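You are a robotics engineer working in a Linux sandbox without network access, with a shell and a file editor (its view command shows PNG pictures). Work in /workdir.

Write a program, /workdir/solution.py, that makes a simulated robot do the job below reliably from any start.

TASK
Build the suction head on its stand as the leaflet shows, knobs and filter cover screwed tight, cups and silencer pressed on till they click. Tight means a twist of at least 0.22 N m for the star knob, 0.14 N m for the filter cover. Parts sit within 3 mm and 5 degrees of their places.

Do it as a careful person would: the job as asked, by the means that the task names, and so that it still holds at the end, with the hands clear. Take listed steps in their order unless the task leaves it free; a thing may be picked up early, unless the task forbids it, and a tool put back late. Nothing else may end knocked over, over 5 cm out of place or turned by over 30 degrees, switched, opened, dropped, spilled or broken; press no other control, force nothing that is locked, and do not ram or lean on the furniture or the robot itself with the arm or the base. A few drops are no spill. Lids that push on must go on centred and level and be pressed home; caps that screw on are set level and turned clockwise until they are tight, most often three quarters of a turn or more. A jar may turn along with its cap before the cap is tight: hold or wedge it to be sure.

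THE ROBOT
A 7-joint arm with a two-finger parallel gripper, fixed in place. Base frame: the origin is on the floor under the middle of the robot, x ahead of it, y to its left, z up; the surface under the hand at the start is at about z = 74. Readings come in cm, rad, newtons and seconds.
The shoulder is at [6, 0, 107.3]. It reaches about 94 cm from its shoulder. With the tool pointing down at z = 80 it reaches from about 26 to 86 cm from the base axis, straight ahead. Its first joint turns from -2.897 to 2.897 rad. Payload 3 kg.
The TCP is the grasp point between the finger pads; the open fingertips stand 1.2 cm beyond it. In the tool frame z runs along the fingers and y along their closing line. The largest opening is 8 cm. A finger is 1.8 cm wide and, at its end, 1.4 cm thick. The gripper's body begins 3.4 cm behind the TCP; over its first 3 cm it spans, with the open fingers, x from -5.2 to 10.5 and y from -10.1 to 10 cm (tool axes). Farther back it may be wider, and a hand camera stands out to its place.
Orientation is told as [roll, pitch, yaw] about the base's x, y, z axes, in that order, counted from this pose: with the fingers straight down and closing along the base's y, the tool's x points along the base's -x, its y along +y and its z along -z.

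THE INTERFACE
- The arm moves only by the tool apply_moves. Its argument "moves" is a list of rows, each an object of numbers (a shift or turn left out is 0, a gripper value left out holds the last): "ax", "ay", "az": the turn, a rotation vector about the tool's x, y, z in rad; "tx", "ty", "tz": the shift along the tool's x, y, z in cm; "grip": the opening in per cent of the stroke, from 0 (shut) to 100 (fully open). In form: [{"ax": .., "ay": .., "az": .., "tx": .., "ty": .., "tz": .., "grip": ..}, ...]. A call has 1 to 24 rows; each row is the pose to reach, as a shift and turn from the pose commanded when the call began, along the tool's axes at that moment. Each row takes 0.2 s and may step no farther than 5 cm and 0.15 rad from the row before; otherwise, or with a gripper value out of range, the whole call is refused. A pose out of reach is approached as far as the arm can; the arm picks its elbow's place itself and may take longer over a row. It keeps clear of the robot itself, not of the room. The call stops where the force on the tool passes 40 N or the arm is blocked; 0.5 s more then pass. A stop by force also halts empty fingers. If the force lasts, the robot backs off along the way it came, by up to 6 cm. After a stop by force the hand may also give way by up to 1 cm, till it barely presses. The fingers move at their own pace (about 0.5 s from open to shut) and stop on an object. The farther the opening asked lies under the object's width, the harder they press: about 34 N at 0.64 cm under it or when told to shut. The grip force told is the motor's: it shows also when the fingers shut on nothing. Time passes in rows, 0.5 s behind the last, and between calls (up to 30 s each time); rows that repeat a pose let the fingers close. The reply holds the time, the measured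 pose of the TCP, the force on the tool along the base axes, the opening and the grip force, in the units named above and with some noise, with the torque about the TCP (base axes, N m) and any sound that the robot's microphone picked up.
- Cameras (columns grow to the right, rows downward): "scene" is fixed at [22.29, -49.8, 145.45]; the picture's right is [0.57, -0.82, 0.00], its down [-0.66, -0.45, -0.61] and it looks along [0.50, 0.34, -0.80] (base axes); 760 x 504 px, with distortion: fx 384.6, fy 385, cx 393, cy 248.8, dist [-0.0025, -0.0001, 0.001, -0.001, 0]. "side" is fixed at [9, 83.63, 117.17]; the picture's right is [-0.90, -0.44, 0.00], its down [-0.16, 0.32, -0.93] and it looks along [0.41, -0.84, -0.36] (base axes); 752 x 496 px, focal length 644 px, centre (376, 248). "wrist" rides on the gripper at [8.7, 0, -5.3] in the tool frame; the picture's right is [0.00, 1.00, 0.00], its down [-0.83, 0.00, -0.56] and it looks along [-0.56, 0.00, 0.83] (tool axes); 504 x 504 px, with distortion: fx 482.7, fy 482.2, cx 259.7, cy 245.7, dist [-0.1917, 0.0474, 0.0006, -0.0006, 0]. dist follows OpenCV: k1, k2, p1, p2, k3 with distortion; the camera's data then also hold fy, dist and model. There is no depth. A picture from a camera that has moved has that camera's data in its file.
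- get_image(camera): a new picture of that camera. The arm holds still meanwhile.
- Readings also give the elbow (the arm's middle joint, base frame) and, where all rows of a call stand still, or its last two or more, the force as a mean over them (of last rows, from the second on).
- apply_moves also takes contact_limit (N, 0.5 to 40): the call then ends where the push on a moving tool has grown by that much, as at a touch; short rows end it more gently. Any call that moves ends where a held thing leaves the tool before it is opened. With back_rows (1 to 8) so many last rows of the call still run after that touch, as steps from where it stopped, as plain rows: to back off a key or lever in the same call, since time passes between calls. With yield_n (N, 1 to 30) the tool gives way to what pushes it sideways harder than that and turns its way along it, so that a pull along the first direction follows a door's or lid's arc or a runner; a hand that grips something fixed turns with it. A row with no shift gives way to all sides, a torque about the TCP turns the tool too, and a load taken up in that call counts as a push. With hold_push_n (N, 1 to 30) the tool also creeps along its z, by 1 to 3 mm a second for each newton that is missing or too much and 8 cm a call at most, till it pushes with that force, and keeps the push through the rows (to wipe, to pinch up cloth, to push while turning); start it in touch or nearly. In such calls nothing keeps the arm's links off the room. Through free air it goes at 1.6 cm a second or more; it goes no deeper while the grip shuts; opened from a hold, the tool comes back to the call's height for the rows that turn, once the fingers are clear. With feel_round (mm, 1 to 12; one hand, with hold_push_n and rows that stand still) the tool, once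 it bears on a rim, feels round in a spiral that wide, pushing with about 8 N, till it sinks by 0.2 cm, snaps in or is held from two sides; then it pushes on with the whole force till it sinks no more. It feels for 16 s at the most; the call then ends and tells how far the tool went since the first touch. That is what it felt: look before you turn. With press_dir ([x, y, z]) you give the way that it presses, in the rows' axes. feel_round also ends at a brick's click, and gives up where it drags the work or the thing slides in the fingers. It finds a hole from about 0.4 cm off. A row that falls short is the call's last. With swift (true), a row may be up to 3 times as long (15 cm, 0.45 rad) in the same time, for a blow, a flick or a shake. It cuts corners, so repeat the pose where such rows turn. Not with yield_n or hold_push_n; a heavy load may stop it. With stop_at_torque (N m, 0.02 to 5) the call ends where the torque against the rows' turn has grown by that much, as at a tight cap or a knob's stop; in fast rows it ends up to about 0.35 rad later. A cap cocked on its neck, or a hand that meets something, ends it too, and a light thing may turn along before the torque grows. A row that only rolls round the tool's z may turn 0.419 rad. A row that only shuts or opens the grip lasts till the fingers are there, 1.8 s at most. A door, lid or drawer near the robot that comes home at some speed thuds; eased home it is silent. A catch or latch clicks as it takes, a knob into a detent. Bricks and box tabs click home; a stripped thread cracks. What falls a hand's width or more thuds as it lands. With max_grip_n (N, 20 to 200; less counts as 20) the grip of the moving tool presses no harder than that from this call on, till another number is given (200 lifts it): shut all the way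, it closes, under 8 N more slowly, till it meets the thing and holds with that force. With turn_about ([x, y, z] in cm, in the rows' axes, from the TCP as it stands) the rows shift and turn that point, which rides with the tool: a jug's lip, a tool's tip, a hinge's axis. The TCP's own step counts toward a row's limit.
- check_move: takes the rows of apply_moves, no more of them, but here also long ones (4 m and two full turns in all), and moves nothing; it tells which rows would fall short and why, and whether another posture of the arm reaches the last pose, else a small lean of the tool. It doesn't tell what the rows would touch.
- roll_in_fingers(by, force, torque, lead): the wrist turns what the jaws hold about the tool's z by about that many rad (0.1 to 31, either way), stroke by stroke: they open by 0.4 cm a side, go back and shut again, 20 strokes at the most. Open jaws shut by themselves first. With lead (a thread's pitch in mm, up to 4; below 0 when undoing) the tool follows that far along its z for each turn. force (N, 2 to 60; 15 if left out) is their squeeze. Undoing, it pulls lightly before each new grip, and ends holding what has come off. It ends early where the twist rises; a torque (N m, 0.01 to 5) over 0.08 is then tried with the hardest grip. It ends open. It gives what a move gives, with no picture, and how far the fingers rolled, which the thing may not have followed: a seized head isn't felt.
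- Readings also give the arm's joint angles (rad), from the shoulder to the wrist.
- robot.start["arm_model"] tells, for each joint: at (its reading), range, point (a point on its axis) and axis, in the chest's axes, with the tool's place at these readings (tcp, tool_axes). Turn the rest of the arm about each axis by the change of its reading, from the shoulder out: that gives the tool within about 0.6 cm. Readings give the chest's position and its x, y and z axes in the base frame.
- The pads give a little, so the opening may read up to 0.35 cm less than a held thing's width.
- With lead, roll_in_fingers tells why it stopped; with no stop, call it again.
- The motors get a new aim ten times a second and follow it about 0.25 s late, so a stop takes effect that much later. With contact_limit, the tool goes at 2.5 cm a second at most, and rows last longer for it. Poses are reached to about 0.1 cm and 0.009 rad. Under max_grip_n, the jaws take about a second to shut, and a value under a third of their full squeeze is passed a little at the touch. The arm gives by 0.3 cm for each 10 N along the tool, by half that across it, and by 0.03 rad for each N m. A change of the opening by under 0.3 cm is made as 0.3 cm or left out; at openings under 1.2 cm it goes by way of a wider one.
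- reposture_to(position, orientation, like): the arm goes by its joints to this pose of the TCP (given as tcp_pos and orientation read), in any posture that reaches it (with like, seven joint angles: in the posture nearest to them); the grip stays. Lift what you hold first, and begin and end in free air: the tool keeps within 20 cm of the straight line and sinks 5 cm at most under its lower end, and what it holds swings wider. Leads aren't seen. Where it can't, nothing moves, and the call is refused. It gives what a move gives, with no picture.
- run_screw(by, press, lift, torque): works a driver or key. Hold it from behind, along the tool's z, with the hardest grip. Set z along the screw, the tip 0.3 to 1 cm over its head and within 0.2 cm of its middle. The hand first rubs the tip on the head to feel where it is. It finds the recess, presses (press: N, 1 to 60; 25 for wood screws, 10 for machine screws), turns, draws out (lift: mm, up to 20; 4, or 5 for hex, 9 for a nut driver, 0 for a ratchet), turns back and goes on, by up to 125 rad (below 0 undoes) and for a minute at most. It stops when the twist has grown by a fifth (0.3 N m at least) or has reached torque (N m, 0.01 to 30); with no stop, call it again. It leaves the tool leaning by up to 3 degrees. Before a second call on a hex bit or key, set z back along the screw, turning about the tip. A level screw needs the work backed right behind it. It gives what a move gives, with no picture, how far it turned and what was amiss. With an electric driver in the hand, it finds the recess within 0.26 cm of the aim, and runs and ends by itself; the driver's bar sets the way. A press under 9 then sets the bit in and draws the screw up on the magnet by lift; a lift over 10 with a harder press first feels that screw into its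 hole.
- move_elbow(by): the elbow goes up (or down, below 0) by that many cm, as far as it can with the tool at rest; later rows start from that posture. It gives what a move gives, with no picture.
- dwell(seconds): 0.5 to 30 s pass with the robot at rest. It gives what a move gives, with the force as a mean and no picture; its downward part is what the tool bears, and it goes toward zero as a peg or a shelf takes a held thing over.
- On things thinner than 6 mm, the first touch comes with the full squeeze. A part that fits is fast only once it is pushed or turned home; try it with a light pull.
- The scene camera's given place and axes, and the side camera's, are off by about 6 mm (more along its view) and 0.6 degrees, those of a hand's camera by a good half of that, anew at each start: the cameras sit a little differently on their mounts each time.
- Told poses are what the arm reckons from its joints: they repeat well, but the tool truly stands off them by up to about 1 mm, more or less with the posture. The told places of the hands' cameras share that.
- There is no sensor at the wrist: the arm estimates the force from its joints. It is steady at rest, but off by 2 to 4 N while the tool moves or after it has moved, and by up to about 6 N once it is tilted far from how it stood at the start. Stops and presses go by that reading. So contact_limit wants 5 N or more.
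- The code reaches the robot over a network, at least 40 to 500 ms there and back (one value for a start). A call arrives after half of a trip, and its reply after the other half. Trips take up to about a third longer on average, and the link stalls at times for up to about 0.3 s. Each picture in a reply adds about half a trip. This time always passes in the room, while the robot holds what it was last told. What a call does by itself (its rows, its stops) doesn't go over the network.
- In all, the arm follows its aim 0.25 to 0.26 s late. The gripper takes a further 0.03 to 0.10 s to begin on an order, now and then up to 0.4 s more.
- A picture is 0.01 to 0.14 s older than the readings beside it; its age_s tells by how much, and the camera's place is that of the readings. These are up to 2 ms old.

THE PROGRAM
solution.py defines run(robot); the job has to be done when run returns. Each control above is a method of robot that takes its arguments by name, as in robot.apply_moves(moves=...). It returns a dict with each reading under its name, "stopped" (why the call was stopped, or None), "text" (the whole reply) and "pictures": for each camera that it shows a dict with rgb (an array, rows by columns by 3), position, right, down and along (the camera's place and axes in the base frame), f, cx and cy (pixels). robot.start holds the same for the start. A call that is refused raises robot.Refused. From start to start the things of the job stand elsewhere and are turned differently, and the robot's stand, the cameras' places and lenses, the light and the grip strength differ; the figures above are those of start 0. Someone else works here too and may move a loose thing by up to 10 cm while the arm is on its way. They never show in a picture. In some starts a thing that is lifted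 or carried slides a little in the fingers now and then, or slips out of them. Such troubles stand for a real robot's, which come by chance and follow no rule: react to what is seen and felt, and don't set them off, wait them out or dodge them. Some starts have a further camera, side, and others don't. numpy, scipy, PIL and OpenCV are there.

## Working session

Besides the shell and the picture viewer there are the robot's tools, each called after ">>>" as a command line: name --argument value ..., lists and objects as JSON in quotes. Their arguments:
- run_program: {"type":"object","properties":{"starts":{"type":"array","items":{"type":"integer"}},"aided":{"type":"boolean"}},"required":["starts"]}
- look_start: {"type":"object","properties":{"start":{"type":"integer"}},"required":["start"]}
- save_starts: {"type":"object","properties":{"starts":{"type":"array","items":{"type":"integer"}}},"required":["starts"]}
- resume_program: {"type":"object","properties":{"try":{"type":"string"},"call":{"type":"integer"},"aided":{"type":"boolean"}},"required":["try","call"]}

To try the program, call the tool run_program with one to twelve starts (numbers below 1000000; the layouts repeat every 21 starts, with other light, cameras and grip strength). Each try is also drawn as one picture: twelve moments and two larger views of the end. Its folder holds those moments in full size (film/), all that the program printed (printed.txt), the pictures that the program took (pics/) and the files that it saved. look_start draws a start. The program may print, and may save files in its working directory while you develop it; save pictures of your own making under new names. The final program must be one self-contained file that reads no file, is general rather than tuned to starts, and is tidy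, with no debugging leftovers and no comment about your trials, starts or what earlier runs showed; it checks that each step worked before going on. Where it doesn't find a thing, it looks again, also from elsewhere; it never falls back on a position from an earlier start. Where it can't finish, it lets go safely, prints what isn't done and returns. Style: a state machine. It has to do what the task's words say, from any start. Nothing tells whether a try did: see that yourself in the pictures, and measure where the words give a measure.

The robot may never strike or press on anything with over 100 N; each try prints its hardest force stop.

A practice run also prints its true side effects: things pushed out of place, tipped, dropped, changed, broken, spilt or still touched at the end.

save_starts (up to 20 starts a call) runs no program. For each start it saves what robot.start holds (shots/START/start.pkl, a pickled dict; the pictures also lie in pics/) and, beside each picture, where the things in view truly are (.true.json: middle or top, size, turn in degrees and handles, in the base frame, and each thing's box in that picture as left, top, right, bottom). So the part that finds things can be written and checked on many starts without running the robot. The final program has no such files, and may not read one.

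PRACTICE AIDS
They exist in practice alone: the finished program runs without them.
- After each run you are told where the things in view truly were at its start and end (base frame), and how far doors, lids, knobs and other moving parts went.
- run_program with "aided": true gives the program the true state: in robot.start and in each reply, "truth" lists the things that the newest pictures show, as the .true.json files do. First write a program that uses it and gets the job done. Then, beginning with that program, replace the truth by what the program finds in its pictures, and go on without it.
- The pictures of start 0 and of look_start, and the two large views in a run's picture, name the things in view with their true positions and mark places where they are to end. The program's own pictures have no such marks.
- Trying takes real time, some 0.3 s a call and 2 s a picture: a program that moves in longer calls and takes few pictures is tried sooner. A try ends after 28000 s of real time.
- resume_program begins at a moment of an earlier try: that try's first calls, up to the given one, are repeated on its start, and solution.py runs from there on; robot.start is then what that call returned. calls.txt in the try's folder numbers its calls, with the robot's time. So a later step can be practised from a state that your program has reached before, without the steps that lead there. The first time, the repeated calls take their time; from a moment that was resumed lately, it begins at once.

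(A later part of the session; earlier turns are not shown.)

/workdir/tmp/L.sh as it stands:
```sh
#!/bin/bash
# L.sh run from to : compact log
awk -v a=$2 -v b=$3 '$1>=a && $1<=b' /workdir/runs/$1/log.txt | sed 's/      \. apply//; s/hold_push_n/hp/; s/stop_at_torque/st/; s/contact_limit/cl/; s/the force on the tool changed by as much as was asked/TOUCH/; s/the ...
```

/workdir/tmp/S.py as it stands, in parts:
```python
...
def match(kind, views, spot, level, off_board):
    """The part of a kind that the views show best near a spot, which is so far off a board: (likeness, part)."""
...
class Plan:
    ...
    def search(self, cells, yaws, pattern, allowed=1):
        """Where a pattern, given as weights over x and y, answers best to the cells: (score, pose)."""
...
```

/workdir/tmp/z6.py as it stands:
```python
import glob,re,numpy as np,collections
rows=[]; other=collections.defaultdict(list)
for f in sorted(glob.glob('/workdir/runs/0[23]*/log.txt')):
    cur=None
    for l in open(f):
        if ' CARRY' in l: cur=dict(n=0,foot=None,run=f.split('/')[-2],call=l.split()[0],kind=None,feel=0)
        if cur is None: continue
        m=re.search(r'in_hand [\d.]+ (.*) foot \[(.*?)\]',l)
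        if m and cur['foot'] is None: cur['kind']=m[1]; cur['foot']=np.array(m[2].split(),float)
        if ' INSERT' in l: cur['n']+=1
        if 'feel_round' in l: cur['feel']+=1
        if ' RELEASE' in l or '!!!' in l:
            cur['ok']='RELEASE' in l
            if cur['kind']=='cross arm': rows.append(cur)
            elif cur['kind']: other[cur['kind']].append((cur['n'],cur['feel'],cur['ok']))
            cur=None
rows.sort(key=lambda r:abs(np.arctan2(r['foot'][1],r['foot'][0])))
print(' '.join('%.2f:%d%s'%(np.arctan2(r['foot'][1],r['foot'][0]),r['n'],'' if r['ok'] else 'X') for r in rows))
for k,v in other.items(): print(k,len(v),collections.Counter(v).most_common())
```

View /workdir/runs/033_start128/film.png

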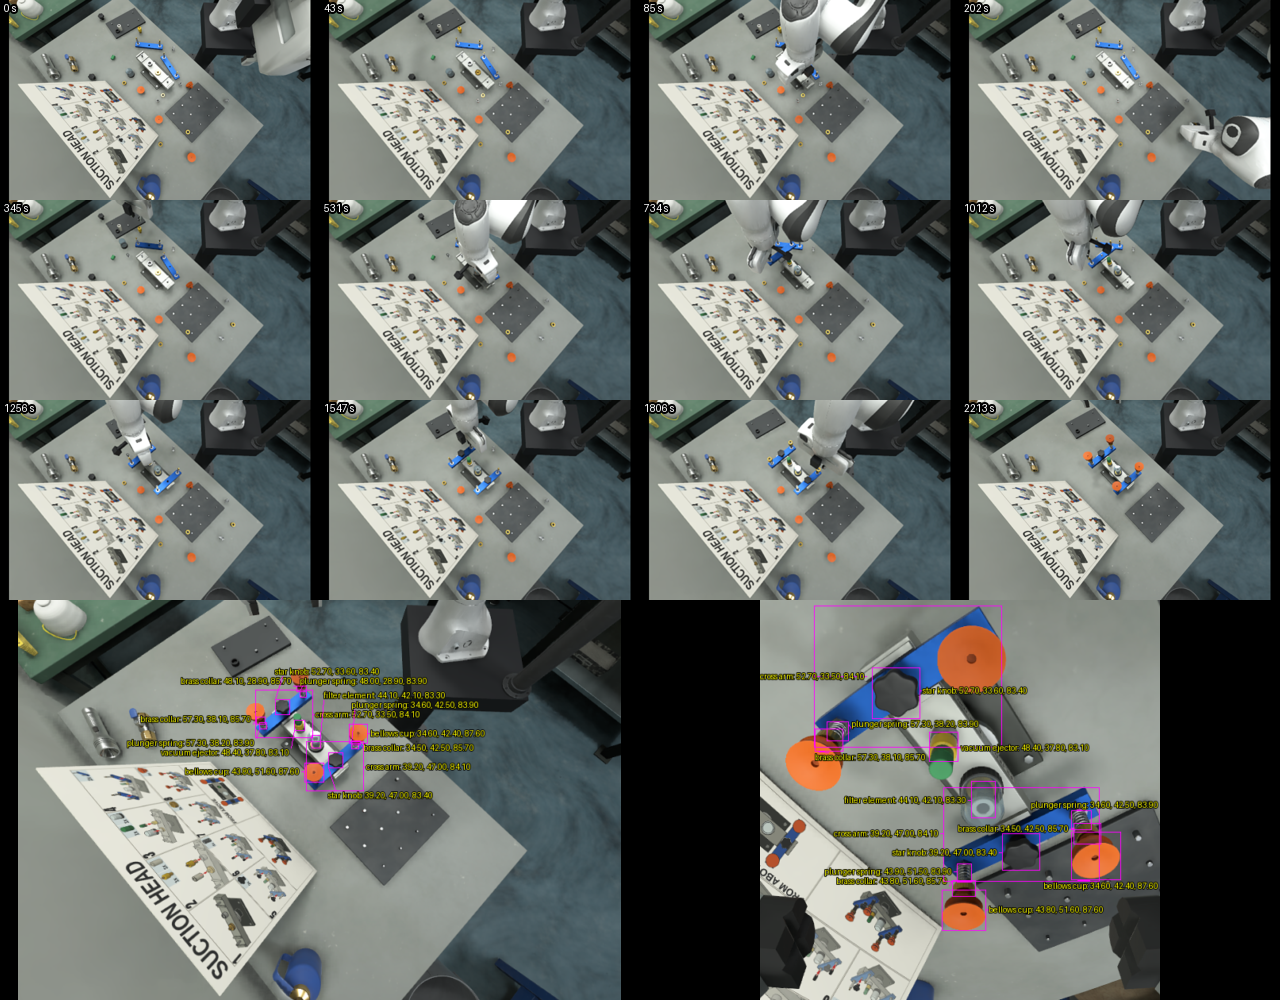

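```bash
cd /workdir; bash tmp/L.sh 033_start128 285 365 | grep -v "^[0-9 ]* [0-9]* {'cl': 6" | head -120
```

```text
 285 relocated 0.77 cross arm [38.03 35.53 77.12] t0 moved [0.13 0.13 0. ] 
 285 REACH_IN 
 286 1 [33.95 39.93 85.82] F [0. 0. 1.] Mz -0.08 w 2.40 g 0 
 287 9 {'cl': 7.0} [34.23 40.4 81.81] F [ 0. -0. 0.] Mz 0.15 w 2.40 g 0 
 288 14 {'cl': 7.0} [34.35 40.83 79.87] F [ 0. -1. -0.] Mz -0.01 w 2.40 g 0 
 289 11 {'cl': 7.0} [34.42 40.9 78.36] F [ 1. -1. 1.] Mz 0.09 w 2.40 g 0 
 289 GRASP 
 290 1 [34.47 40.89 78.37] F [ 1. -1. 1.] Mz 0.08 w 0.97 g 38 
 291 1 [34.46 40.93 78.46] F [ 0. -0. 0.] Mz 0.08 w 0.97 g 38 
 292 5 [33.99 39.87 85.8 ] F [ 2. -2. -0.] Mz 0.06 w 0.97 g 38 
 292 CARRY 
 293 13 [57.34 38.14 90.79] F [0. 0. 1.] Mz 0.02 w 0.97 g 38 
 293 ALIGN 
 294 in_hand 0.48 cross arm foot [ 3.63 -5.74 3.85] change [0.01 0.02 0.04] [ 0. -0.01 0. ] 
 295 1 [57.22 38.18 90.63] F [-0. 0. -0.] Mz 0.06 w 0.97 g 38 
 295 target [52.64 33.6 81.03] vs stand [ 0.01 -9.46 7. ]
 295 INSERT 
 300 in_hand 0.48 cross arm foot [ 3.56 -5.76 3.9 ] change [-0.07 -0.02 0.05] [-0. -0.01 -0. ] 
 301 3 [57.15 38.17 90.6 ] F [-1. -1. -2.] Mz 0.02 w 0.97 g 37 
 301 ALIGN 
 302 in_hand 0.46 cross arm foot [ 3.51 -5.74 3.94] change [-0.05 0.02 0.03] [ 0. -0.01 0. ] 
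 303 1 [57.09 38.12 90.66] F [ 0. -0. -0.] Mz 0.06 w 0.97 g 38 
 303 target [52.59 33.56 81.03] vs stand [-0.05 -9.46 7. ]
 303 INSERT 
 308 in_hand 0.48 cross arm foot [ 3.49 -5.73 3.96] change [-0.02 0.01 0.03] [ 0. -0.01 0.01] 
 309 3 [57.12 38.1 90.62] F [ 1. -0. -1.] Mz -0.15 w 0.97 g 37 
 309 ALIGN 
 310 in_hand 0.48 cross arm foot [ 3.6 -5.71 3.9 ] change [ 0.11 0.01 -0.07] [0. 0.02 0.01] 
 311 1 [57.24 38.02 90.59] F [ 1. -1. -1.] Mz -0.09 w 0.97 g 38 
 311 target [52.72 33.49 81.03] vs stand [-0. -9.6 7. ]
 311 INSERT 
 316 in_hand 0.44 cross arm foot [ 3.54 -5.71 3.94] change [-0.07 0. 0.04] [-0. -0.01 -0.01] 
 317 3 [57.3 38.04 90.62] F [ 1. -1. -2.] Mz -0.05 w 0.97 g 38 
 317 ALIGN 
 318 in_hand 0.50 cross arm foot [ 3.65 -5.71 3.86] change [ 0.12 0. -0.07] [0. 0.02 0.01] 
 319 1 [57.18 38.27 90.67] F [ 0. -0. -2.] Mz -0.02 w 0.97 g 38 
 319 target [52.61 33.74 81.03] vs stand [ 0.09 -9.34 7. ]
 319 INSERT 
 324 in_hand 0.49 cross arm foot [ 3.66 -5.7 3.89] change [0.01 0.01 0.03] [ 0. -0.01 0. ] 
 325 3 [57.12 38.3 90.65] F [ 1. -1. -2.] Mz -0.03 w 0.97 g 38 
 325 ALIGN 
 326 in_hand 0.50 cross arm foot [ 3.67 -5.71 3.9 ] change [ 0.01 -0.01 0.01] [-0. -0. -0.] 
 327 1 [57.07 37.86 90.63] F [ 0. -0. -1.] Mz 0.02 w 0.97 g 38 
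 327 target [52.54 33.36 81.03] vs stand [-0.23 -9.56 7. ]
 327 INSERT 
 332 in_hand 0.48 cross arm foot [ 3.79 -5.64 3.89] change [ 0.12 0.07 -0.01] [ 0. -0. 0.02] 
 333 3 [57.16 37.86 90.69] F [ 1. -2. -1.] Mz -0.17 w 0.97 g 37 
 333 ALIGN 
 334 in_hand 0.48 cross arm foot [ 3.72 -5.64 3.93] change [-0.08 -0. 0.04] [-0. -0.01 -0.01] 
 335 1 [57.44 38.16 90.73] F [ 1. -2. -2.] Mz 0.04 w 0.97 g 38 
 335 target [52.88 33.64 81.03] vs stand [ 0.21 -9.61 7. ]
 335 INSERT 
 340 in_hand 0.50 cross arm foot [ 3.8 -5.67 3.85] change [ 0.08 -0.03 -0.08] [-0. 0.02 -0.01] 
 341 3 [57.39 38.18 90.64] F [ 0. -1. -0.] Mz 0.10 w 0.97 g 39 
 341 ALIGN 
 342 in_hand 0.50 cross arm foot [ 3.81 -5.68 3.87] change [ 0.01 -0. 0.02] [ 0. -0.01 0. ] 
 343 1 [56.97 38.25 90.69] F [ 0. -1. -1.] Mz 0.02 w 0.97 g 38 
 343 target [52.37 33.72 81.03] vs stand [-0.09 -9.19 7. ]
 343 INSERT 
 348 in_hand 0.50 cross arm foot [ 3.83 -5.67 3.89] change [0.02 0.01 0.02] [ 0. -0.01 0.01] 
 349 3 [57.02 38.21 90.66] F [ 0. 1. -1.] Mz -0.09 w 0.97 g 38 
 349 ALIGN 
 350 in_hand 0.48 cross arm foot [ 3.84 -5.61 3.92] change [0.01 0.06 0.03] [ 0. -0.01 0.01] 
 351 1 [57.37 37.7 90.63] F [-0. -1. -0.] Mz 0.01 w 0.97 g 38 
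 351 target [52.75 33.2 81.03] vs stand [-0.19 -9.83 7. ]
 351 INSERT 
 356 in_hand 0.46 cross arm foot [ 3.79 -5.59 3.93] change [-0.04 0.02 0.01] [ 0. -0. 0.] 
 357 3 [57.4 37.7 90.67] F [ 0. -0. -1.] Mz -0.02 w 0.97 g 38 
 357 ALIGN 
 358 in_hand 0.49 cross arm foot [ 3.88 -5.61 3.86] change [ 0.09 -0.02 -0.07] [-0. 0.02 -0. ] 
 358 !!! align Setback('the cross arm does not go on as it is held') 
 358 RECOVER 
 359 1 [57.45 38.52 90.66] F [-1. 1. -1.] Mz -0.11 w 0.97 g 38 
 360 1 [57.44 38.51 90.65] F [-1. 1. -1.] Mz -0.12 w 0.97 g 38 
 361 13 [33.83 39.96 85.65] F [-0. 0. -1.] Mz -0.05 w 0.97 g 38 
 362 8 {'cl': 5.0} [34.28 40.51 81.8 ] F [-0. -1. -0.] Mz 0.02 w 0.97 g 38 
 363 14 {'cl': 5.0} [34.26 40.72 79.83] F [-0. -1. -1.] Mz 0.16 w 0.97 g 38 
 364 11 {'cl': 5.0} [34.49 40.97 78.4 ] F [-0. -2. 1.] Mz 0.06 w 0.97 g 38 
 365 1 [34.51 40.93 78.4 ] F [ 0. -1. 1.] Mz 0.04 w 1.77 g 0 
```

```bash
cd /workdir; bash tmp/L.sh 033_start122 890 912; echo; bash tmp/L.sh 033_start126 855 866 q; for s in 120 122 123; do echo == $s; grep -n "heard: snap" runs/033_start$s/log.txt | sed 's/ q \[[^]]*\]//; s/  */ /g' | cut -c1-190; done
```

```text
 890 1 [58.41 11.71 76.24] F [2. 0. 3.] Mz 0.13 w 4.77 g 0 
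 891 6 [56.76 8.96 83. ] F [3. 0. 3.] Mz 0.19 w 4.77 g 0 
 892 relocated 0.44 cup [57.86 11.24 75.4 ] t0 moved [-0.55 -0.53 -0. ] 
 892 CHOOSE cpu 232 mem 301
 892 >> cup [57.86 11.24 75.4 ] t0 to seat yaw/lean [-0.25 0. ] open 5.4 slant 0.00 skew -0.00 at [ 11.85 -19.8 1.34]
 892 APPROACH 
 893 15 [57.83 11.23 84.14] F [ 2. -1. 1.] Mz 0.30 w 5.37 g 0 
 894 relocated 0.50 cup [58.08 11.85 75.4 ] t0 moved [0.21 0.61 0. ] 
 894 REACH_IN 
 895 1 [58.08 11.84 84.04] F [-1. -0. 0.] Mz 0.19 w 5.37 g 0 
 896 9 {'cl': 7.0} [58.11 11.85 80.07] F [2. 2. 3.] Mz 0.24 w 5.37 g 0 
 897 14 {'cl': 7.0} [58.05 11.82 78.01] F [1. 0. 2.] Mz 0.14 w 5.37 g 0 
 898 11 {'cl': 7.0} [58.08 11.9 76.56] F [1. 2. 1.] Mz 0.17 w 5.37 g 0 
 898 GRASP 
 899 1 [58.24 11.97 76.88] F [ 0. -0. 3.] Mz 0.07 w 2.49 g 0 row 1: the force on the tool passed its limit at 40 N (the readings are from after the stop)
 900 1 [58.29 12. 77. ] F [-0. -2. 4.] Mz 0.09 w 2.49 g 0 
 901 5 [58.17 11.83 84.1 ] F [2. 1. 2.] Mz 0.18 w 2.49 g 0 
 901 CARRY 
 902 12 [52.67 40.76 93.17] F [-1. -1. 2.] Mz 0.14 w 2.49 g 0 
 902 ALIGN 
 903 in_hand 0.00 cup foot [ 0.16 -0. 2.81] change [ 0. -0. -0.] [ 0. -0. -0.] 
 903 !!! align Setback('the cup sits badly in the fingers') 
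 903 RECOVER 
 904 1 [52.67 40.74 93.12] F [-1. -1. 2.] Mz 0.14 w 0.00 g 31 
 904 SURVEY 
 905 19 [ 28.78 -13.41 107.2 ] F [2. 2. 1.] Mz 0.34 w 8.01 g 0 
 907 9 [ 30.36 1.13 107.11] F [3. 0. 2.] Mz 0.18 w 8.01 g 0 
 909 7 [ 31.44 19.4 107.09] F [ 2. 1. -1.] Mz 0.00 w 8.01 g 0 
 911 7 [ 32.9 38. 107.05] F [2. 1. 2.] Mz 0.14 w 8.01 g 0 

 855 3 [44.6 5.56 92.62] F [ 0. -1. -3.] Mz 0.00 w 4.80 g 0 q [ 0.4 -0.2 -0.3 2.7 -0.1 0.6 0.2] 
 856 seen_at cup 5.45 0.84
 856 CHOOSE cpu 172 mem 315
 856 PRESS 
 857 3 [44.65 5.62 92.81] F [-0. -0. -2.] Mz 0.01 w 0.00 g 23 q [ 0.4 -0.2 -0.3 2.7 -0.1 0.6 0.2] 
 858 4 [44.6 5.62 91.24] F [ 0. -2. -0.] Mz 0.23 w 0.00 g 23 q [ 0.4 -0.2 -0.3 2.8 -0.1 0.6 0.2] 
 859 3 {'cl': 24.0} [44.6 5.61 90.87] F [-0. -1. -0.] Mz 0.25 w 0.00 g 23 q [ 0.4 -0.2 -0.3 2.8 -0.1 0.6 0.2] 
 860 17 {'cl': 24.0} [44.61 5.59 90.18] F [-2. -1. -0.] Mz 0.15 w 0.00 g 23 q [ 0.4 -0.2 -0.3 2.8 -0.1 0.5 0.2] row 11: TOUCH heard: snap
 861 2 [44.59 5.58 92.88] F [-2. -1. -3.] Mz -0.01 w 0.00 g 22 q [ 0.4 -0.2 -0.3 2.7 -0.1 0.6 0.2] 
 861 CHOOSE cpu 172 mem 315
 861 >> cup [37.09 4.64 75.39] t0 to table 0 yaw/lean [ 0.52 -0.48] open 5.4 slant 0.00 skew -0.00 at [-13.94 8.6 1.34]
 861 APPROACH 
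 862 15 [39.36 2.36 94.46] F [-1. 1. 1.] Mz -0.05 w 5.37 g 0 q [-0.8 -0.9 1. 3. 1.6 0.8 -1.5] 
 862 !!! approach Setback('the arm fell short (None)') 
 862 RECOVER 
 862 SURVEY 
 863 19 [ 35.28 -45.8 107.02] F [-1. -2. -3.] Mz -0.14 w 7.95 g 0 q [-1.7 0.2 0.8 1.8 -0.2 1.5 -0.2] 
 865 7 [ 34.48 -27.69 107.04] F [ 2. -2. -1.] Mz 0.01 w 7.95 g 0 q [-1.5 -0.4 0.7 2.3 0.1 1.4 -0.6] 
== 120
283: 231 537.7 . apply 17 {'contact_limit': 24.0} [48.6 37.91 88.16] F [ 1. -1. 1.] Mz -0.05 w 0.00 g 32 row 13: the force on the tool changed by as much as was asked heard: snap
819: 616 1357.5 . apply 3 {'hold_push_n': 8.0, 'feel_round': 4.0} [48.17 28.94 88.8 ] F [0. 4. 0.] Mz 0.00 w 3.72 g 41 row 3: it sank and bears again, or is held from two sides heard: snap
820: 616 1357.5 . feel 3] | the tool went since the first touch: [-0.01, 0.0, -0.91] | chest position: [0.0, 0.03, 107.3] | chest axes: [[1.0, 0.0, 0.0], [0.0, 1.0, -0.0001], [0.0, 0.0001, 1
863: 643 1408.1 . apply 17 {'contact_limit': 24.0} [57.29 38.17 90.19] F [-0. -1. 2.] Mz -0.01 w 0.00 g 32 row 13: the force on the tool changed by as much as was asked heard: snap
902: 668 1460.8 . apply 17 {'contact_limit': 24.0} [34.67 42.53 90.19] F [-0. -1. 1.] Mz 0.10 w 0.00 g 31 row 12: the force on the tool changed by as much as was asked heard: snap
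961: 708 1549.0 . apply 17 {'contact_limit': 24.0} [43.88 51.74 90.17] F [-1. -1. 2.] Mz 0.00 w 0.00 g 32 row 14: the force on the tool changed by as much as was asked heard: snap
== 122
402: 328 756.5 . apply 17 {'contact_limit': 24.0} [46.05 27.62 88.19] F [ 0. -1. 3.] Mz 0.30 w 0.00 g 31 row 13: the force on the tool changed by as much as was asked heard: snap
1057: 822 1705.1 . apply 3 {'hold_push_n': 8.0, 'feel_round': 4.0} [39.56 21.49 88.74] F [ 1. -1. 3.] Mz 0.22 w 3.81 g 40 row 3: it sank and bears again, or is held from two sides heard: sna
1058: 822 1705.1 . feel 491] | the tool went since the first touch: [-0.14, -0.01, -1.03] | chest position: [-0.02, -0.01, 107.3] | chest axes: [[1.0, 0.0, 0.0], [0.0, 1.0, 0.0], [0.0, 0.0, 
1101: 849 1752.0 . apply 17 {'contact_limit': 24.0} [52.66 21.49 90.23] F [2. 0. 5.] Mz 0.06 w 0.00 g 31 row 12: the force on the tool changed by as much as was asked heard: snap
1140: 874 1800.0 . apply 17 {'contact_limit': 24.0} [39.62 40.52 90.23] F [ 1. -2. 5.] Mz 0.08 w 0.00 g 30 row 12: the force on the tool changed by as much as was asked heard: snap
1258: 981 2005.5 . apply 17 {'contact_limit': 24.0} [52.54 40.72 90.26] F [ 1. -1. 3.] Mz 0.22 w 0.00 g 31 row 15: the force on the tool changed by as much as was asked heard: snap
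== 123
437: 412 954.9 . apply 17 {'contact_limit': 24.0} [62.63 23.62 88.14] F [-1. -0. 2.] Mz 0.04 w 0.00 g 19 row 14: the force on the tool changed by as much as was asked heard: snap
1041: 848 1805.1 . apply 17 {'contact_limit': 24.0} [62.27 14.84 90.17] F [-2. -0. 1.] Mz 0.08 w 0.00 g 17 row 13: the force on the tool changed by as much as was asked heard: snap
1078: 872 1846.7 . apply 17 {'contact_limit': 24.0} [71.46 24.02 90.16] F [-1. -0. 3.] Mz 0.23 w 0.00 g 19 row 14: the force on the tool changed by as much as was asked heard: snap
1105: 890 1881.2 . apply 3 {'hold_push_n': 8.0, 'feel_round': 4.0} [48.75 28.27 88.79] F [ 2. -1. 2.] Mz 0.26 w 3.71 g 24 row 3: it sank and bears again, or is held from two sides heard: sna
1106: 890 1881.2 . feel | the tool went since the first touch: [0.0, -0.04, -0.84] | chest position: [0.01, -0.03, 107.31] | chest axes: [[1.0, 0.0, -0.0001], [0.0, 1.0, 0.0], [0.0001, 0.0, 
1147: 916 1924.5 . apply 17 {'contact_limit': 24.0} [58. 37.48 90.16] F [-1. 0. 2.] Mz 0.17 w 0.00 g 18 row 13: the force on the tool changed by as much as was asked heard: snap
```

```bash
cd /workdir; bash tmp/L.sh 033_start122 874 892; ls runs/033_start122/pics | tail -60 | head -30; cat > tmp/z7.py <<'E'
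import glob,re,numpy as np,collections
park=collections.defaultdict(list); appr=collections.defaultdict(list)
for f in sorted(glob.glob('/workdir/runs/03[1-9]*/log.txt')):
    st=None; lines=open(f).read().splitlines()
    for i,l in enumerate(lines):
        m=re.match(r'\s*\d+\s+[\d.]+\s+([A-Z_]+)\s*$',l)
        if m: st=m[1]
        m=re.search(r'relocated ([\d.]+) (.*?) \[',l)
        if m and st in('PARK','APPROACH'):
            bad=''
            for k in lines[i+1:i+60]:
                if '!!!' in k: bad='X'; break
                if st=='APPROACH' and (' INSERT' in k or ' CHOOSE' in k): break
                if st=='PARK' and ' INSERT' in k: break
            (park if st=='PARK' else appr)[m[2]].append((float(m[1]),bad))
for name,d in (('park',park),('approach',appr)):
    for k,v in d.items():
        v.sort(); print(name,k,len(v),' '.join('%.2f%s'%x for x in v[:14]),'... med',v[len(v)//2][0])
E
python3 tmp/z7.py
```

```text
 874 17 {'cl': 24.0} [39.62 40.52 90.23] F [ 1. -2. 5.] Mz 0.08 w 0.00 g 30 row 12: TOUCH heard: snap
 875 2 [39.57 40.54 92.84] F [ 2. -2. 1.] Mz 0.12 w 0.00 g 32 
 875 CHOOSE cpu 230 mem 301
 875 >> cup [57.1 71. 76.54] t60 to table 0 yaw/lean [-2.22 0.6 ] open 5.4 slant 0.00 skew 0.00 at [11.08 39.96 2.47]
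 875 APPROACH 
 876 24 [53.75 66.19 83.71] F [3. 0. 3.] Mz 0.33 w 5.40 g 0 
 877 2 [53.86 66.93 83.22] F [2. 0. 3.] Mz 0.20 w 5.40 g 0 
 878 relocated 0.41 cup [57.16 71. 76.54] t60 moved [0.06 0. 0. ] 
 878 REACH_IN 
 879 1 [54.1 66.67 83.31] F [ 2. -1. -0.] Mz 0.26 w 5.40 g 0 
 880 9 {'cl': 7.0} [55.46 68.51 80. ] F [3. 0. 3.] Mz 0.33 w 5.40 g 0 
 881 14 {'cl': 7.0} [56.07 69.5 78.43] F [3. 2. 1.] Mz 0.13 w 5.40 g 0 
 882 11 {'cl': 7.0} [56.59 70.09 77.09] F [ 2. -0. 3.] Mz 0.28 w 5.40 g 0 
 882 GRASP 
 883 1 [56.58 70.14 77.21] F [ 2. -1. 2.] Mz 0.27 w 2.58 g 38 
 884 1 [56.58 70.15 77.32] F [3. 0. 2.] Mz 0.18 w 2.58 g 39 
 885 5 [54.19 66.59 83.32] F [3. 1. 1.] Mz 0.27 w 2.58 g 38 
 885 PARK 
 886 24 [60.01 17.32 94.28] F [ 1. -0. 3.] Mz 0.06 w 2.58 g 38 
 887 7 [58.39 11.78 79.68] F [2. 2. 2.] Mz 0.12 w 2.58 g 38 
 888 13 {'cl': 5.0} [58.36 11.79 77.92] F [0. 2. 2.] Mz 0.25 w 2.58 g 38 
 889 11 {'cl': 5.0} [58.39 11.72 76.35] F [1. 0. 2.] Mz 0.08 w 2.58 g 38 
 890 1 [58.41 11.71 76.24] F [2. 0. 3.] Mz 0.13 w 4.77 g 0 
 891 6 [56.76 8.96 83. ] F [3. 0. 3.] Mz 0.19 w 4.77 g 0 
 892 relocated 0.44 cup [57.86 11.24 75.4 ] t0 moved [-0.55 -0.53 -0. ] 
 892 CHOOSE cpu 232 mem 301
 892 >> cup [57.86 11.24 75.4 ] t0 to seat yaw/lean [-0.25 0. ] open 5.4 slant 0.00 skew -0.00 at [ 11.85 -19.8 1.34]
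 892 APPROACH 
880_wrist.json
880_wrist.png
882_wrist.json
882_wrist.png
891_wrist.json
891_wrist.png
900_wrist.json
900_wrist.png
907_wrist.json
907_wrist.png
916_wrist.json
916_wrist.png
926_wrist.json
926_wrist.png
934_wrist.json
934_wrist.png
948_wrist.json
948_wrist.png
950_wrist.json
950_wrist.png
959_wrist.json
959_wrist.png
962_wrist.json
962_wrist.png
964_wrist.json
964_wrist.png
967_wrist.json
967_wrist.png
969_wrist.json
969_wrist.png
park star knob 12 0.37X 0.63 0.66 0.70 0.71 0.71 0.72 0.72 0.73 0.73 0.75 0.81 ... med 0.72
park spring 49 0.32X 0.52 0.52 0.54 0.55 0.56 0.56 0.58 0.58 0.58 0.60 0.60 0.62 0.63 ... med 0.69
park silencer 48 0.77 0.77 0.78 0.80 0.82 0.82 0.83 0.84 0.84 0.85 0.85 0.85 0.85 0.85 ... med 0.89
park cup 25 0.44X 0.76 0.76 0.83 0.83 0.85 0.85 0.85 0.85X 0.86 0.87 0.87 0.87 0.87 ... med 0.87
park collar 29 0.25X 0.64 0.65 0.79 0.81 0.82 0.82 0.84 0.86 0.87 0.87 0.88 0.88 0.88 ... med 0.89
park cross arm 9 0.71 0.73X 0.73X 0.78 0.79 0.80 0.80 0.82 0.83 ... med 0.79
park ejector 7 0.80 0.83 0.83X 0.85X 0.89 0.90 0.90 ... med 0.85
park filter cover 3 0.65 0.68 0.78 ... med 0.68
park filter element 4 0.64 0.67 0.73 0.75 ... med 0.73
approach star knob 69 0.35X 0.38 0.55 0.56 0.60 0.60 0.62 0.63 0.64 0.64 0.65 0.66X 0.67 0.67 ... med 0.72
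approach spring 174 0.22X 0.46 0.49 0.49 0.51 0.52 0.52X 0.53 0.54 0.54 0.55 0.55 0.55 0.57 ... med 0.75
approach ejector 33 0.79 0.81 0.81 0.83 0.85 0.86 0.86 0.86 0.87 0.87 0.87 0.87 0.88 0.88 ... med 0.88
approach filter element 30 0.63 0.63 0.66 0.67 0.68 0.68 0.70 0.70 0.71 0.72 0.72 0.74 0.75 0.75 ... med 0.77
approach filter cover 29 0.57 0.57 0.57 0.58 0.58 0.58 0.59 0.59 0.59 0.59 0.61 0.61 0.61 0.61 ... med 0.62
approach silencer 79 0.73 0.74 0.75 0.77 0.79X 0.80 0.80 0.80 0.80X 0.81 0.81 0.81 0.81 0.82 ... med 0.87
approach cross arm 68 0.71 0.72 0.73 0.73 0.73 0.73 0.73 0.73 0.73 0.74 0.74 0.74 0.74 0.74 ... med 0.76
approach collar 137 0.31X 0.64 0.64 0.64 0.65 0.65 0.69X 0.75 0.76 0.80 0.81 0.81 0.81 0.82 ... med 0.86
approach cup 130 0.41 0.50X 0.70 0.74 0.80 0.82 0.82 0.82 0.83 0.83 0.83 0.83 0.83 0.83 ... med 0.85
```

```bash
cd /workdir; ls runs/033_start122/pics/*.png | awk -F/ '{print $NF}' | tr '\n' ' ' | tail -c 700; echo; python3 - <<'E'
from PIL import Image
import glob
fs=sorted(glob.glob('/workdir/runs/033_start122/pics/*_wrist.png'))
import re
fs=[f for f in fs if 850<=int(re.search(r'(\d+)_wrist',f)[1])<=901]
print(fs)
im=Image.new('RGB',(504*3,504*((len(fs)+2)//3)))
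for i,f in enumerate(fs): im.paste(Image.open(f),(504*(i%3),504*(i//3)))
im.save('/workdir/tmp/a.png')
E
```

```text
743_wrist.png 747_wrist.png 761_wrist.png 763_wrist.png 772_wrist.png 782_wrist.png 784_wrist.png 793_wrist.png 801_wrist.png 803_wrist.png 812_wrist.png 820_wrist.png 823_wrist.png 832_wrist.png 840_wrist.png 842_wrist.png 851_wrist.png 859_wrist.png 861_wrist.png 871_wrist.png 880_wrist.png 882_wrist.png 891_wrist.png 900_wrist.png 907_wrist.png 916_wrist.png 926_wrist.png 934_wrist.png 948_wrist.png 950_wrist.png 959_wrist.png 962_wrist.png 964_wrist.png 967_wrist.png 969_wrist.png 971_wrist.png 973_wrist.png 975_wrist.png 977_wrist.png 979_wrist.png 981_wrist.png 983_wrist.png 985_wrist.png 987_wrist.png 989_wrist.png 991_wrist.png 993_wrist.png 995_wrist.png 997_wrist.png 999_wrist.png 
['/workdir/runs/033_start122/pics/851_wrist.png', '/workdir/runs/033_start122/pics/859_wrist.png', '/workdir/runs/033_start122/pics/861_wrist.png', '/workdir/runs/033_start122/pics/871_wrist.png', '/workdir/runs/033_start122/pics/880_wrist.png', '/workdir/runs/033_start122/pics/882_wrist.png', '/workdir/runs/033_start122/pics/891_wrist.png', '/workdir/runs/033_start122/pics/900_wrist.png']
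```

View /workdir/tmp/a.png

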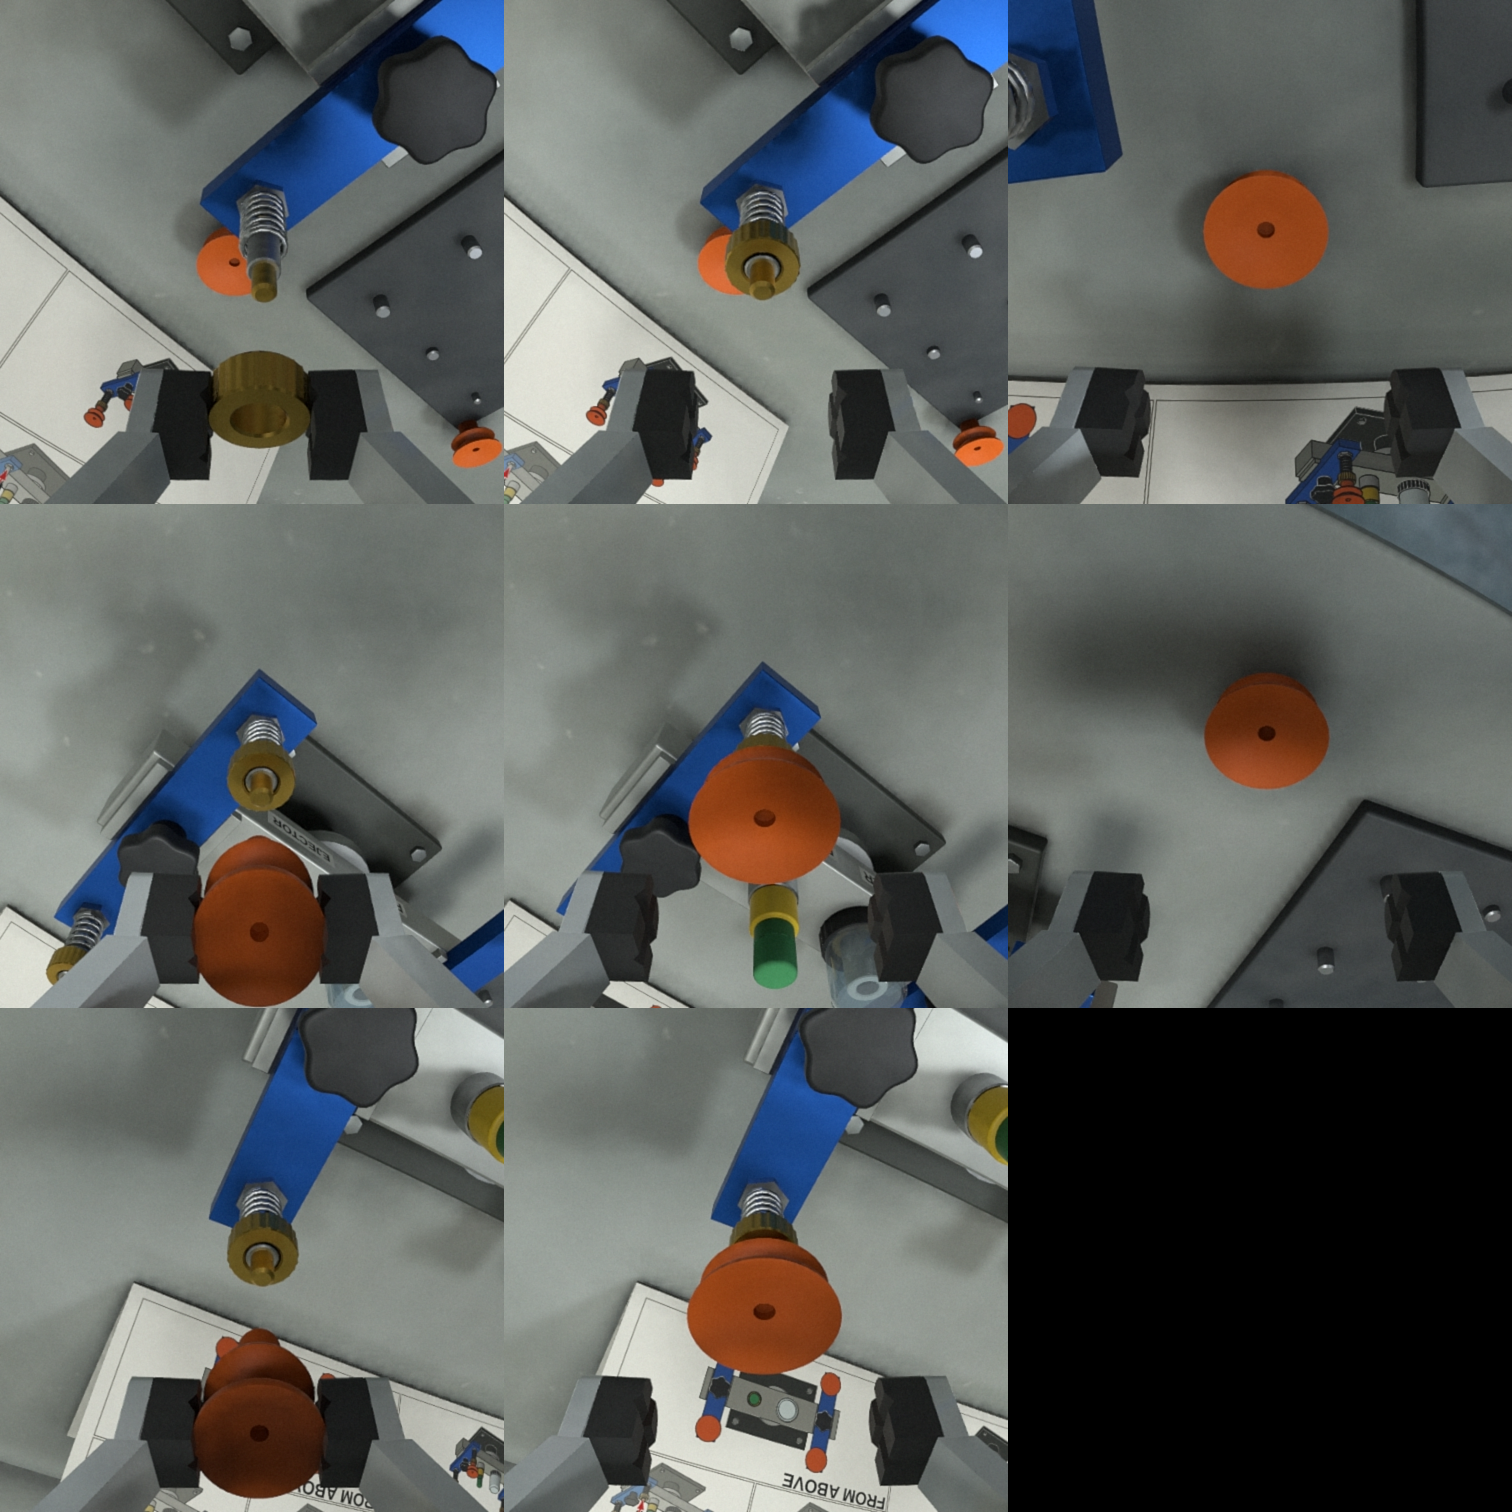

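```bash
cd /workdir; python3 - <<'E'
from PIL import Image
fs=['/workdir/runs/033_start122/pics/%d_wrist.png'%n for n in (926,934,948,950,959,962)]
im=Image.new('RGB',(504*3,504*2))
for i,f in enumerate(fs): im.paste(Image.open(f),(504*(i%3),504*(i//3)))
im.resize((1134,756)).save('/workdir/tmp/a.png')
E
grep -n "cup" runs/033_start122/log.txt | sed 's/  */ /g' | cut -c1-200 | head -40
```

```text
44: 58 98.9 study 23 views 37s trays 2 doubts 2 20 of 20 cup [57.13 71.05 76.54] t60; silencer [41.92 5.2 75.24] t180
49: 66 147.5 study 27 views 26s trays 2 doubts 2 20 of 20 cup [57.1 71. 76.54] t60; silencer [41.93 5.17 75.24] t180
1033: 805 1668.8 >> cup [58.22 44.8 75.41] t0 to seat yaw/lean [-0.08 0.15] open 5.4 slant 0.00 skew -0.00 at [12.21 13.76 1.35]
1036: 807 1672.5 relocated 0.87 cup [58.19 44.78 75.41] t0 moved [-0.03 -0.02 0. ] 
1049: 816 1690.2 in_hand 0.51 cup foot [-0.41 0.02 2.46] change [-0. 0.02 -0. ] [-0. 0. -0.] 
1063: 825 1707.5 seen_at cup 5.45 0.80
1065: 825 1707.5 >> cup [29.68 44.38 75.41] t0 to seat yaw/lean [0.43 0. ] open 5.4 slant 0.00 skew -0.00 at [-16.33 13.34 1.35]
1068: 827 1711.4 relocated 0.84 cup [29.7 44.39 75.41] t0 moved [0.02 0.02 0. ] 
1081: 836 1729.2 in_hand 0.49 cup foot [ 0.01 -0.02 2.49] change [-0. -0.02 0. ] [-0. 0. -0.] 
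1095: 845 1744.2 seen_at cup 5.45 0.85
1104: 850 1753.2 >> cup [42.14 69.11 76.41] t0 to seat yaw/lean [1.15 0. ] open 5.4 slant 0.00 skew 0.00 at [-3.88 38.07 2.34]
1107: 852 1758.0 relocated 0.85 cup [42.14 69.12 76.41] t0 moved [0. 0.01 0. ] 
1120: 861 1774.8 in_hand 0.53 cup foot [0.01 0.01 2.59] change [-0. 0.01 0. ] [-0. 0. 0.] 
1134: 870 1791.6 seen_at cup 5.45 0.82
1143: 875 1801.0 >> cup [57.1 71. 76.54] t60 to table 0 yaw/lean [-2.22 0.6 ] open 5.4 slant 0.00 skew 0.00 at [11.08 39.96 2.47]
1147: 878 1809.8 relocated 0.41 cup [57.16 71. 76.54] t60 moved [0.06 0. 0. ] 
1164: 892 1841.3 relocated 0.44 cup [57.86 11.24 75.4 ] t0 moved [-0.55 -0.53 -0. ] 
1166: 892 1841.3 >> cup [57.86 11.24 75.4 ] t0 to seat yaw/lean [-0.25 0. ] open 5.4 slant 0.00 skew -0.00 at [ 11.85 -19.8 1.34]
1169: 894 1846.0 relocated 0.50 cup [58.08 11.85 75.4 ] t0 moved [0.21 0.61 0. ] 
1182: 903 1863.3 in_hand 0.00 cup foot [ 0.16 -0. 2.81] change [ 0. -0. -0.] [ 0. -0. -0.] 
1183: 903 1863.3 !!! align Setback('the cup sits badly in the fingers') 
1212: 950 1929.6 seen_at cup 5.2 0.00
1213: 950 1929.6 seen_at cup 5.45 0.00
1214: 950 1929.6 study 23 views 4s trays 2 doubts 1 1 of 1 cup [58.78 12.18 75.53] t60
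1218: 955 1946.5 study 25 views 3s trays 2 doubts 1 1 of 1 cup [58.75 12.18 75.53] t60
1220: 955 1946.5 >> cup [58.75 12.18 75.53] t60 to seat yaw/lean [-1.9 0.85] open 5.4 slant 0.00 skew 0.00 at [ 12.74 -18.86 1.47]
1224: 958 1957.9 relocated 0.74 cup [58.76 12.11 75.54] t60 moved [ 0.01 -0.07 0. ] 
1238: 968 1979.8 in_hand 0.44 cup foot [ 0.48 -0. 2.44] change [ 0. -0. -0.] [-0. -0. 0.] 
1252: 977 1996.3 seen_at cup 5.45 0.79
1269: 988 2015.7 seen_at cup 5.2 0.90
1270: 988 2015.7 seen_at cup 5.2 0.87
1271: 988 2015.7 seen_at cup 5.2 0.87
1272: 988 2015.7 seen_at cup 5.2 0.84
```

View /workdir/tmp/a.png

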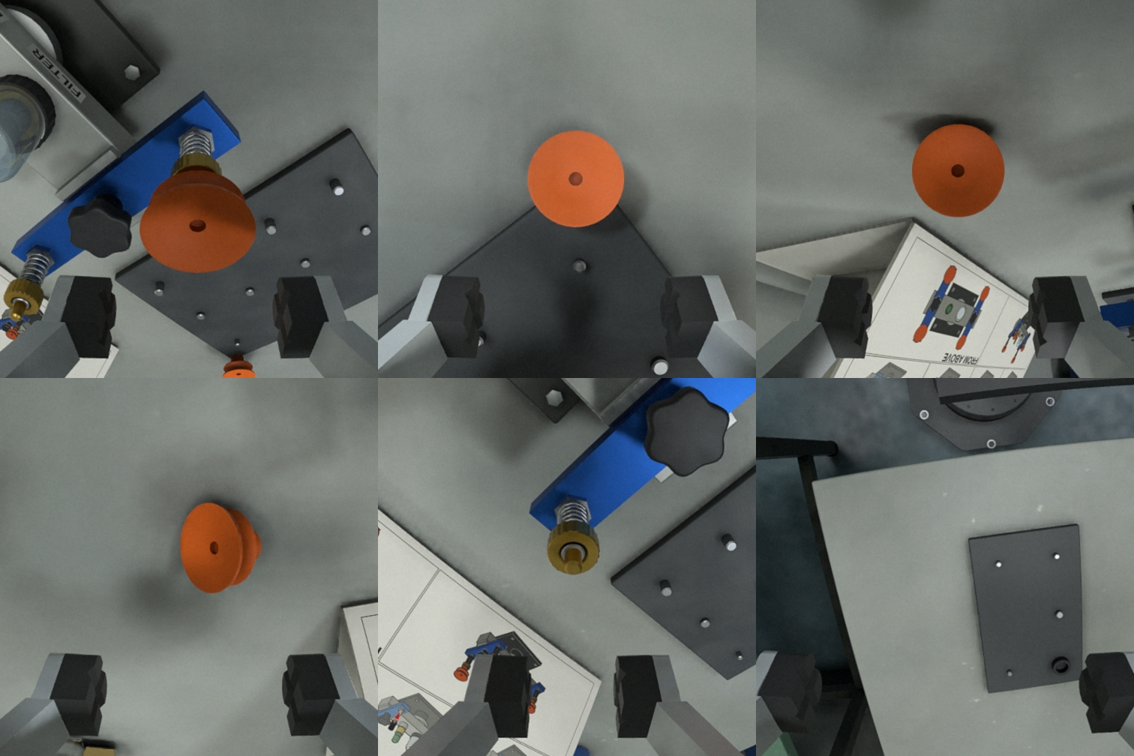

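```bash
cd /workdir; cat tmp/t25.py; python3 tmp/z6.py | head -1 | tr ' ' '\n' | tail -22 | tr '\n' ' '; echo; grep -h ">> cross arm" runs/033_start128/log.txt runs/031_start107/log.txt runs/032_start113/log.txt | sed 's/  */ /g'; grep -h -B0 "cross arm" runs/03[123]*/log.txt | grep -c "to table"
```

```text
from D import *
import sys,os
cv2.setNumThreads(1)
K={k.name:k for k in KINDS}
def bench(i):
    C,tr,cl,table,lf,loose=pickle.load(open(f'/workdir/data/c{i}.pkl','rb')); c=pickle.load(open('/workdir/data/cal.pkl','rb'))[i]
    B=Bench.__new__(Bench); B.stand=Thing(STAND,Pose(*c['stand'])); B.seats=seats_in_order(); B.level=B.stand.pose.p[2]; B.plan=Plan(B.stand.pose); B.table=table
    B.leaflet=Thing(LEAFLET,Pose(*lf)); B.trays=[Thing(TRAYS[k],Pose(R,p)) for k,R,p in tr]; B.loose=[Part(K[n],Pose(R,p)) for n,R,p in loose]; B.clutter=cl; B.missed=[]; B.guesses=[]
    return B
class A: pass
def sim(i):
    B=bench(i); a=A(); a.robot=A(); a.robot.start=raw(i)['start']; pl=Planner(a); S=Strategy(pl,B); out=[]; stat=np.zeros(3); t0=time.time()
    def at(p): a.aim=p; a.joints=pl.postures([p])[0][0]
    def go(room,g,op,load=None):
        w=pl.route(room,g,op,load)
        if w is None: out.append('NOROUTE')
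        elif load:
            P=np.array([a.aim.p]+[x.p for x in w]); d=np.linalg.norm(np.diff(P,axis=0),axis=1); stat[0]+=d.sum(); stat[1]+=d@(P[1:,2]-B.level); stat[2]+=1
        at(g)
    at(Pose(tool_axes(0),[45,0,107]))
    def do(m):
        if os.environ.get('V'): print('  ','%.0f'%(time.time()-t0),m.part.kind.name,B.stand.pose.inv(m.part.middle),'seat' if m.seat else B.stand.pose.inv(m.down.p),flush=True)
        if isinstance(m.grip,Drag):
            B.loose.remove(m.part); B.loose.append(m.part.shifted(m.grip.pull)); out.append('DRAG '+m.part.kind.name[:4]); return
        room=S.room_without(m.part); go(B.room(),m.grip.standoff,m.grip.opening); at(m.grip.standoff); h=m.grip.held; k=h.kind; B.loose.remove(m.part)
        L=yaw_and_lean(m.grip.tool.R)[1]
        if m.seat:
            rise=m.seat.entry-m.seat.rest+HOVER
            t=pl.fitting(room,h,B.seated(m.seat,m.seat.rest).pose,rise); go(room,t.shifted(rise*UP),k.width,h); m.seat.part=B.seated(m.seat,m.seat.home)
            if abs(L)>.01 or m.grip.opening<k.width+1.3: out.append('%s(%.2f>%.2f)'%(k.name[:4],L,lean_on(h)))
        else:
            t=m.down; go(room,t.shifted(4*UP),k.width,h); p=h.placed(t)
            ax=UP if m.tilt==0 else unit(p.pose.axis*[1,1,0])*np.sin(np.radians(m.tilt))+UP*np.cos(np.radians(m.tilt))
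            B.loose.append(resting(k,turn_onto(p.pose.axis,ax)@p.pose.R,p.middle,B.level)); at(t.back(STANDOFF))
            out.append('P %s %d>%d(%.2f>%.2f s%.2f)'%(k.name[:4],np.degrees(m.part.tilt),m.tilt,L,yaw_and_lean(t.R)[1],angle_between(p.pose.axis,ax)))
    for n,seat in enumerate(B.seats):
        if n==0:
            for _ in range(9):
                m=S.rescue()
                if not m: break
                out.append('resc'); do(m)
        for tries in range(6):
            m=S.toward(seat)
            if m is None: out.append(('NONE ' if any(p.kind is seat.kind for p in B.loose) else 'missing ')+seat.kind.name); break
            do(m)
            if seat.part: break
        else: out.append('LOOP')
        seat.part=seat.part or B.seated(seat,seat.home)
    print(i,'%.0fs'%(time.time()-t0),'lifts %d len %.0f height %.1f'%(stat[2],stat[0],stat[1]/stat[0]),' '.join(o for o in out if os.environ.get('A') or o[:2] in ('NO','LO','DR','mi')),flush=True)
if __name__=='__main__':
    for i in map(int,sys.argv[1:]): sim(i)
-0.37:1 0.43:1 0.44:1 0.44:1 0.46:2 0.49:1 0.53:1 0.56:1 0.56:1 0.59:1 -0.60:1 0.60:1 0.62:1 -0.63:1 -0.71:1 -0.90:4 -0.91:1 -0.95:1 -1.01:8X -1.05:8X -1.06:1 -1.12:0X 
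 283 666.6 >> cross arm [37.9 35.4 77.12] t0 to seat yaw/lean [ 1.06 -0.15] open 2.4 slant 0.00 skew -0.00 at [-9.14 2.23 3.09]
 417 917.1 >> cross arm [37.63 35.2 77.11] t0 to seat yaw/lean [ 1.14 -0.15] open 2.4 slant 0.00 skew -0.00 at [-9.47 2.28 3.08]
 463 1012.2 >> cross arm [50.7 22. 77.11] t0 to seat yaw/lean [-0.32 0. ] open 2.4 slant 0.00 skew -0.00 at [ -9.56 -16.3 3.08]
 296 582.0 >> cross arm [37.91 35.41 77.1 ] t0 to seat yaw/lean [ 1.04 -0.15] open 2.4 slant 0.00 skew -0.00 at [-9.12 2.21 3.09]
 430 785.5 >> cross arm [37.79 35.3 77.1 ] t0 to seat yaw/lean [ 1.13 -0.15] open 2.4 slant 0.00 skew -0.00 at [-9.29 2.22 3.09]
 450 830.1 >> cross arm [50.69 22.03 77.1 ] t0 to seat yaw/lean [-0.27 0. ] open 2.4 slant 0.00 skew -0.00 at [ -9.54 -16.28 3.08]
 332 713.4 >> cross arm [60.21 34.12 77.12] t0 to seat yaw/lean [-0.42 0.3 ] open 2.4 slant 0.00 skew -0.00 at [ 0.74 -14.42 3.09]
 404 840.8 >> cross arm [62.91 33.89 77.12] t0 to seat yaw/lean [ 0.62 -0.3 ] open 2.4 slant 0.00 skew -0.00 at [ 2.5 -16.49 3.08]
 426 897.2 >> cross arm [36.95 31.1 77.12] t0 to seat yaw/lean [-0.44 0. ] open 2.4 slant 0.00 skew 0.00 at [-17.84 -0.12 3.08]
9
```

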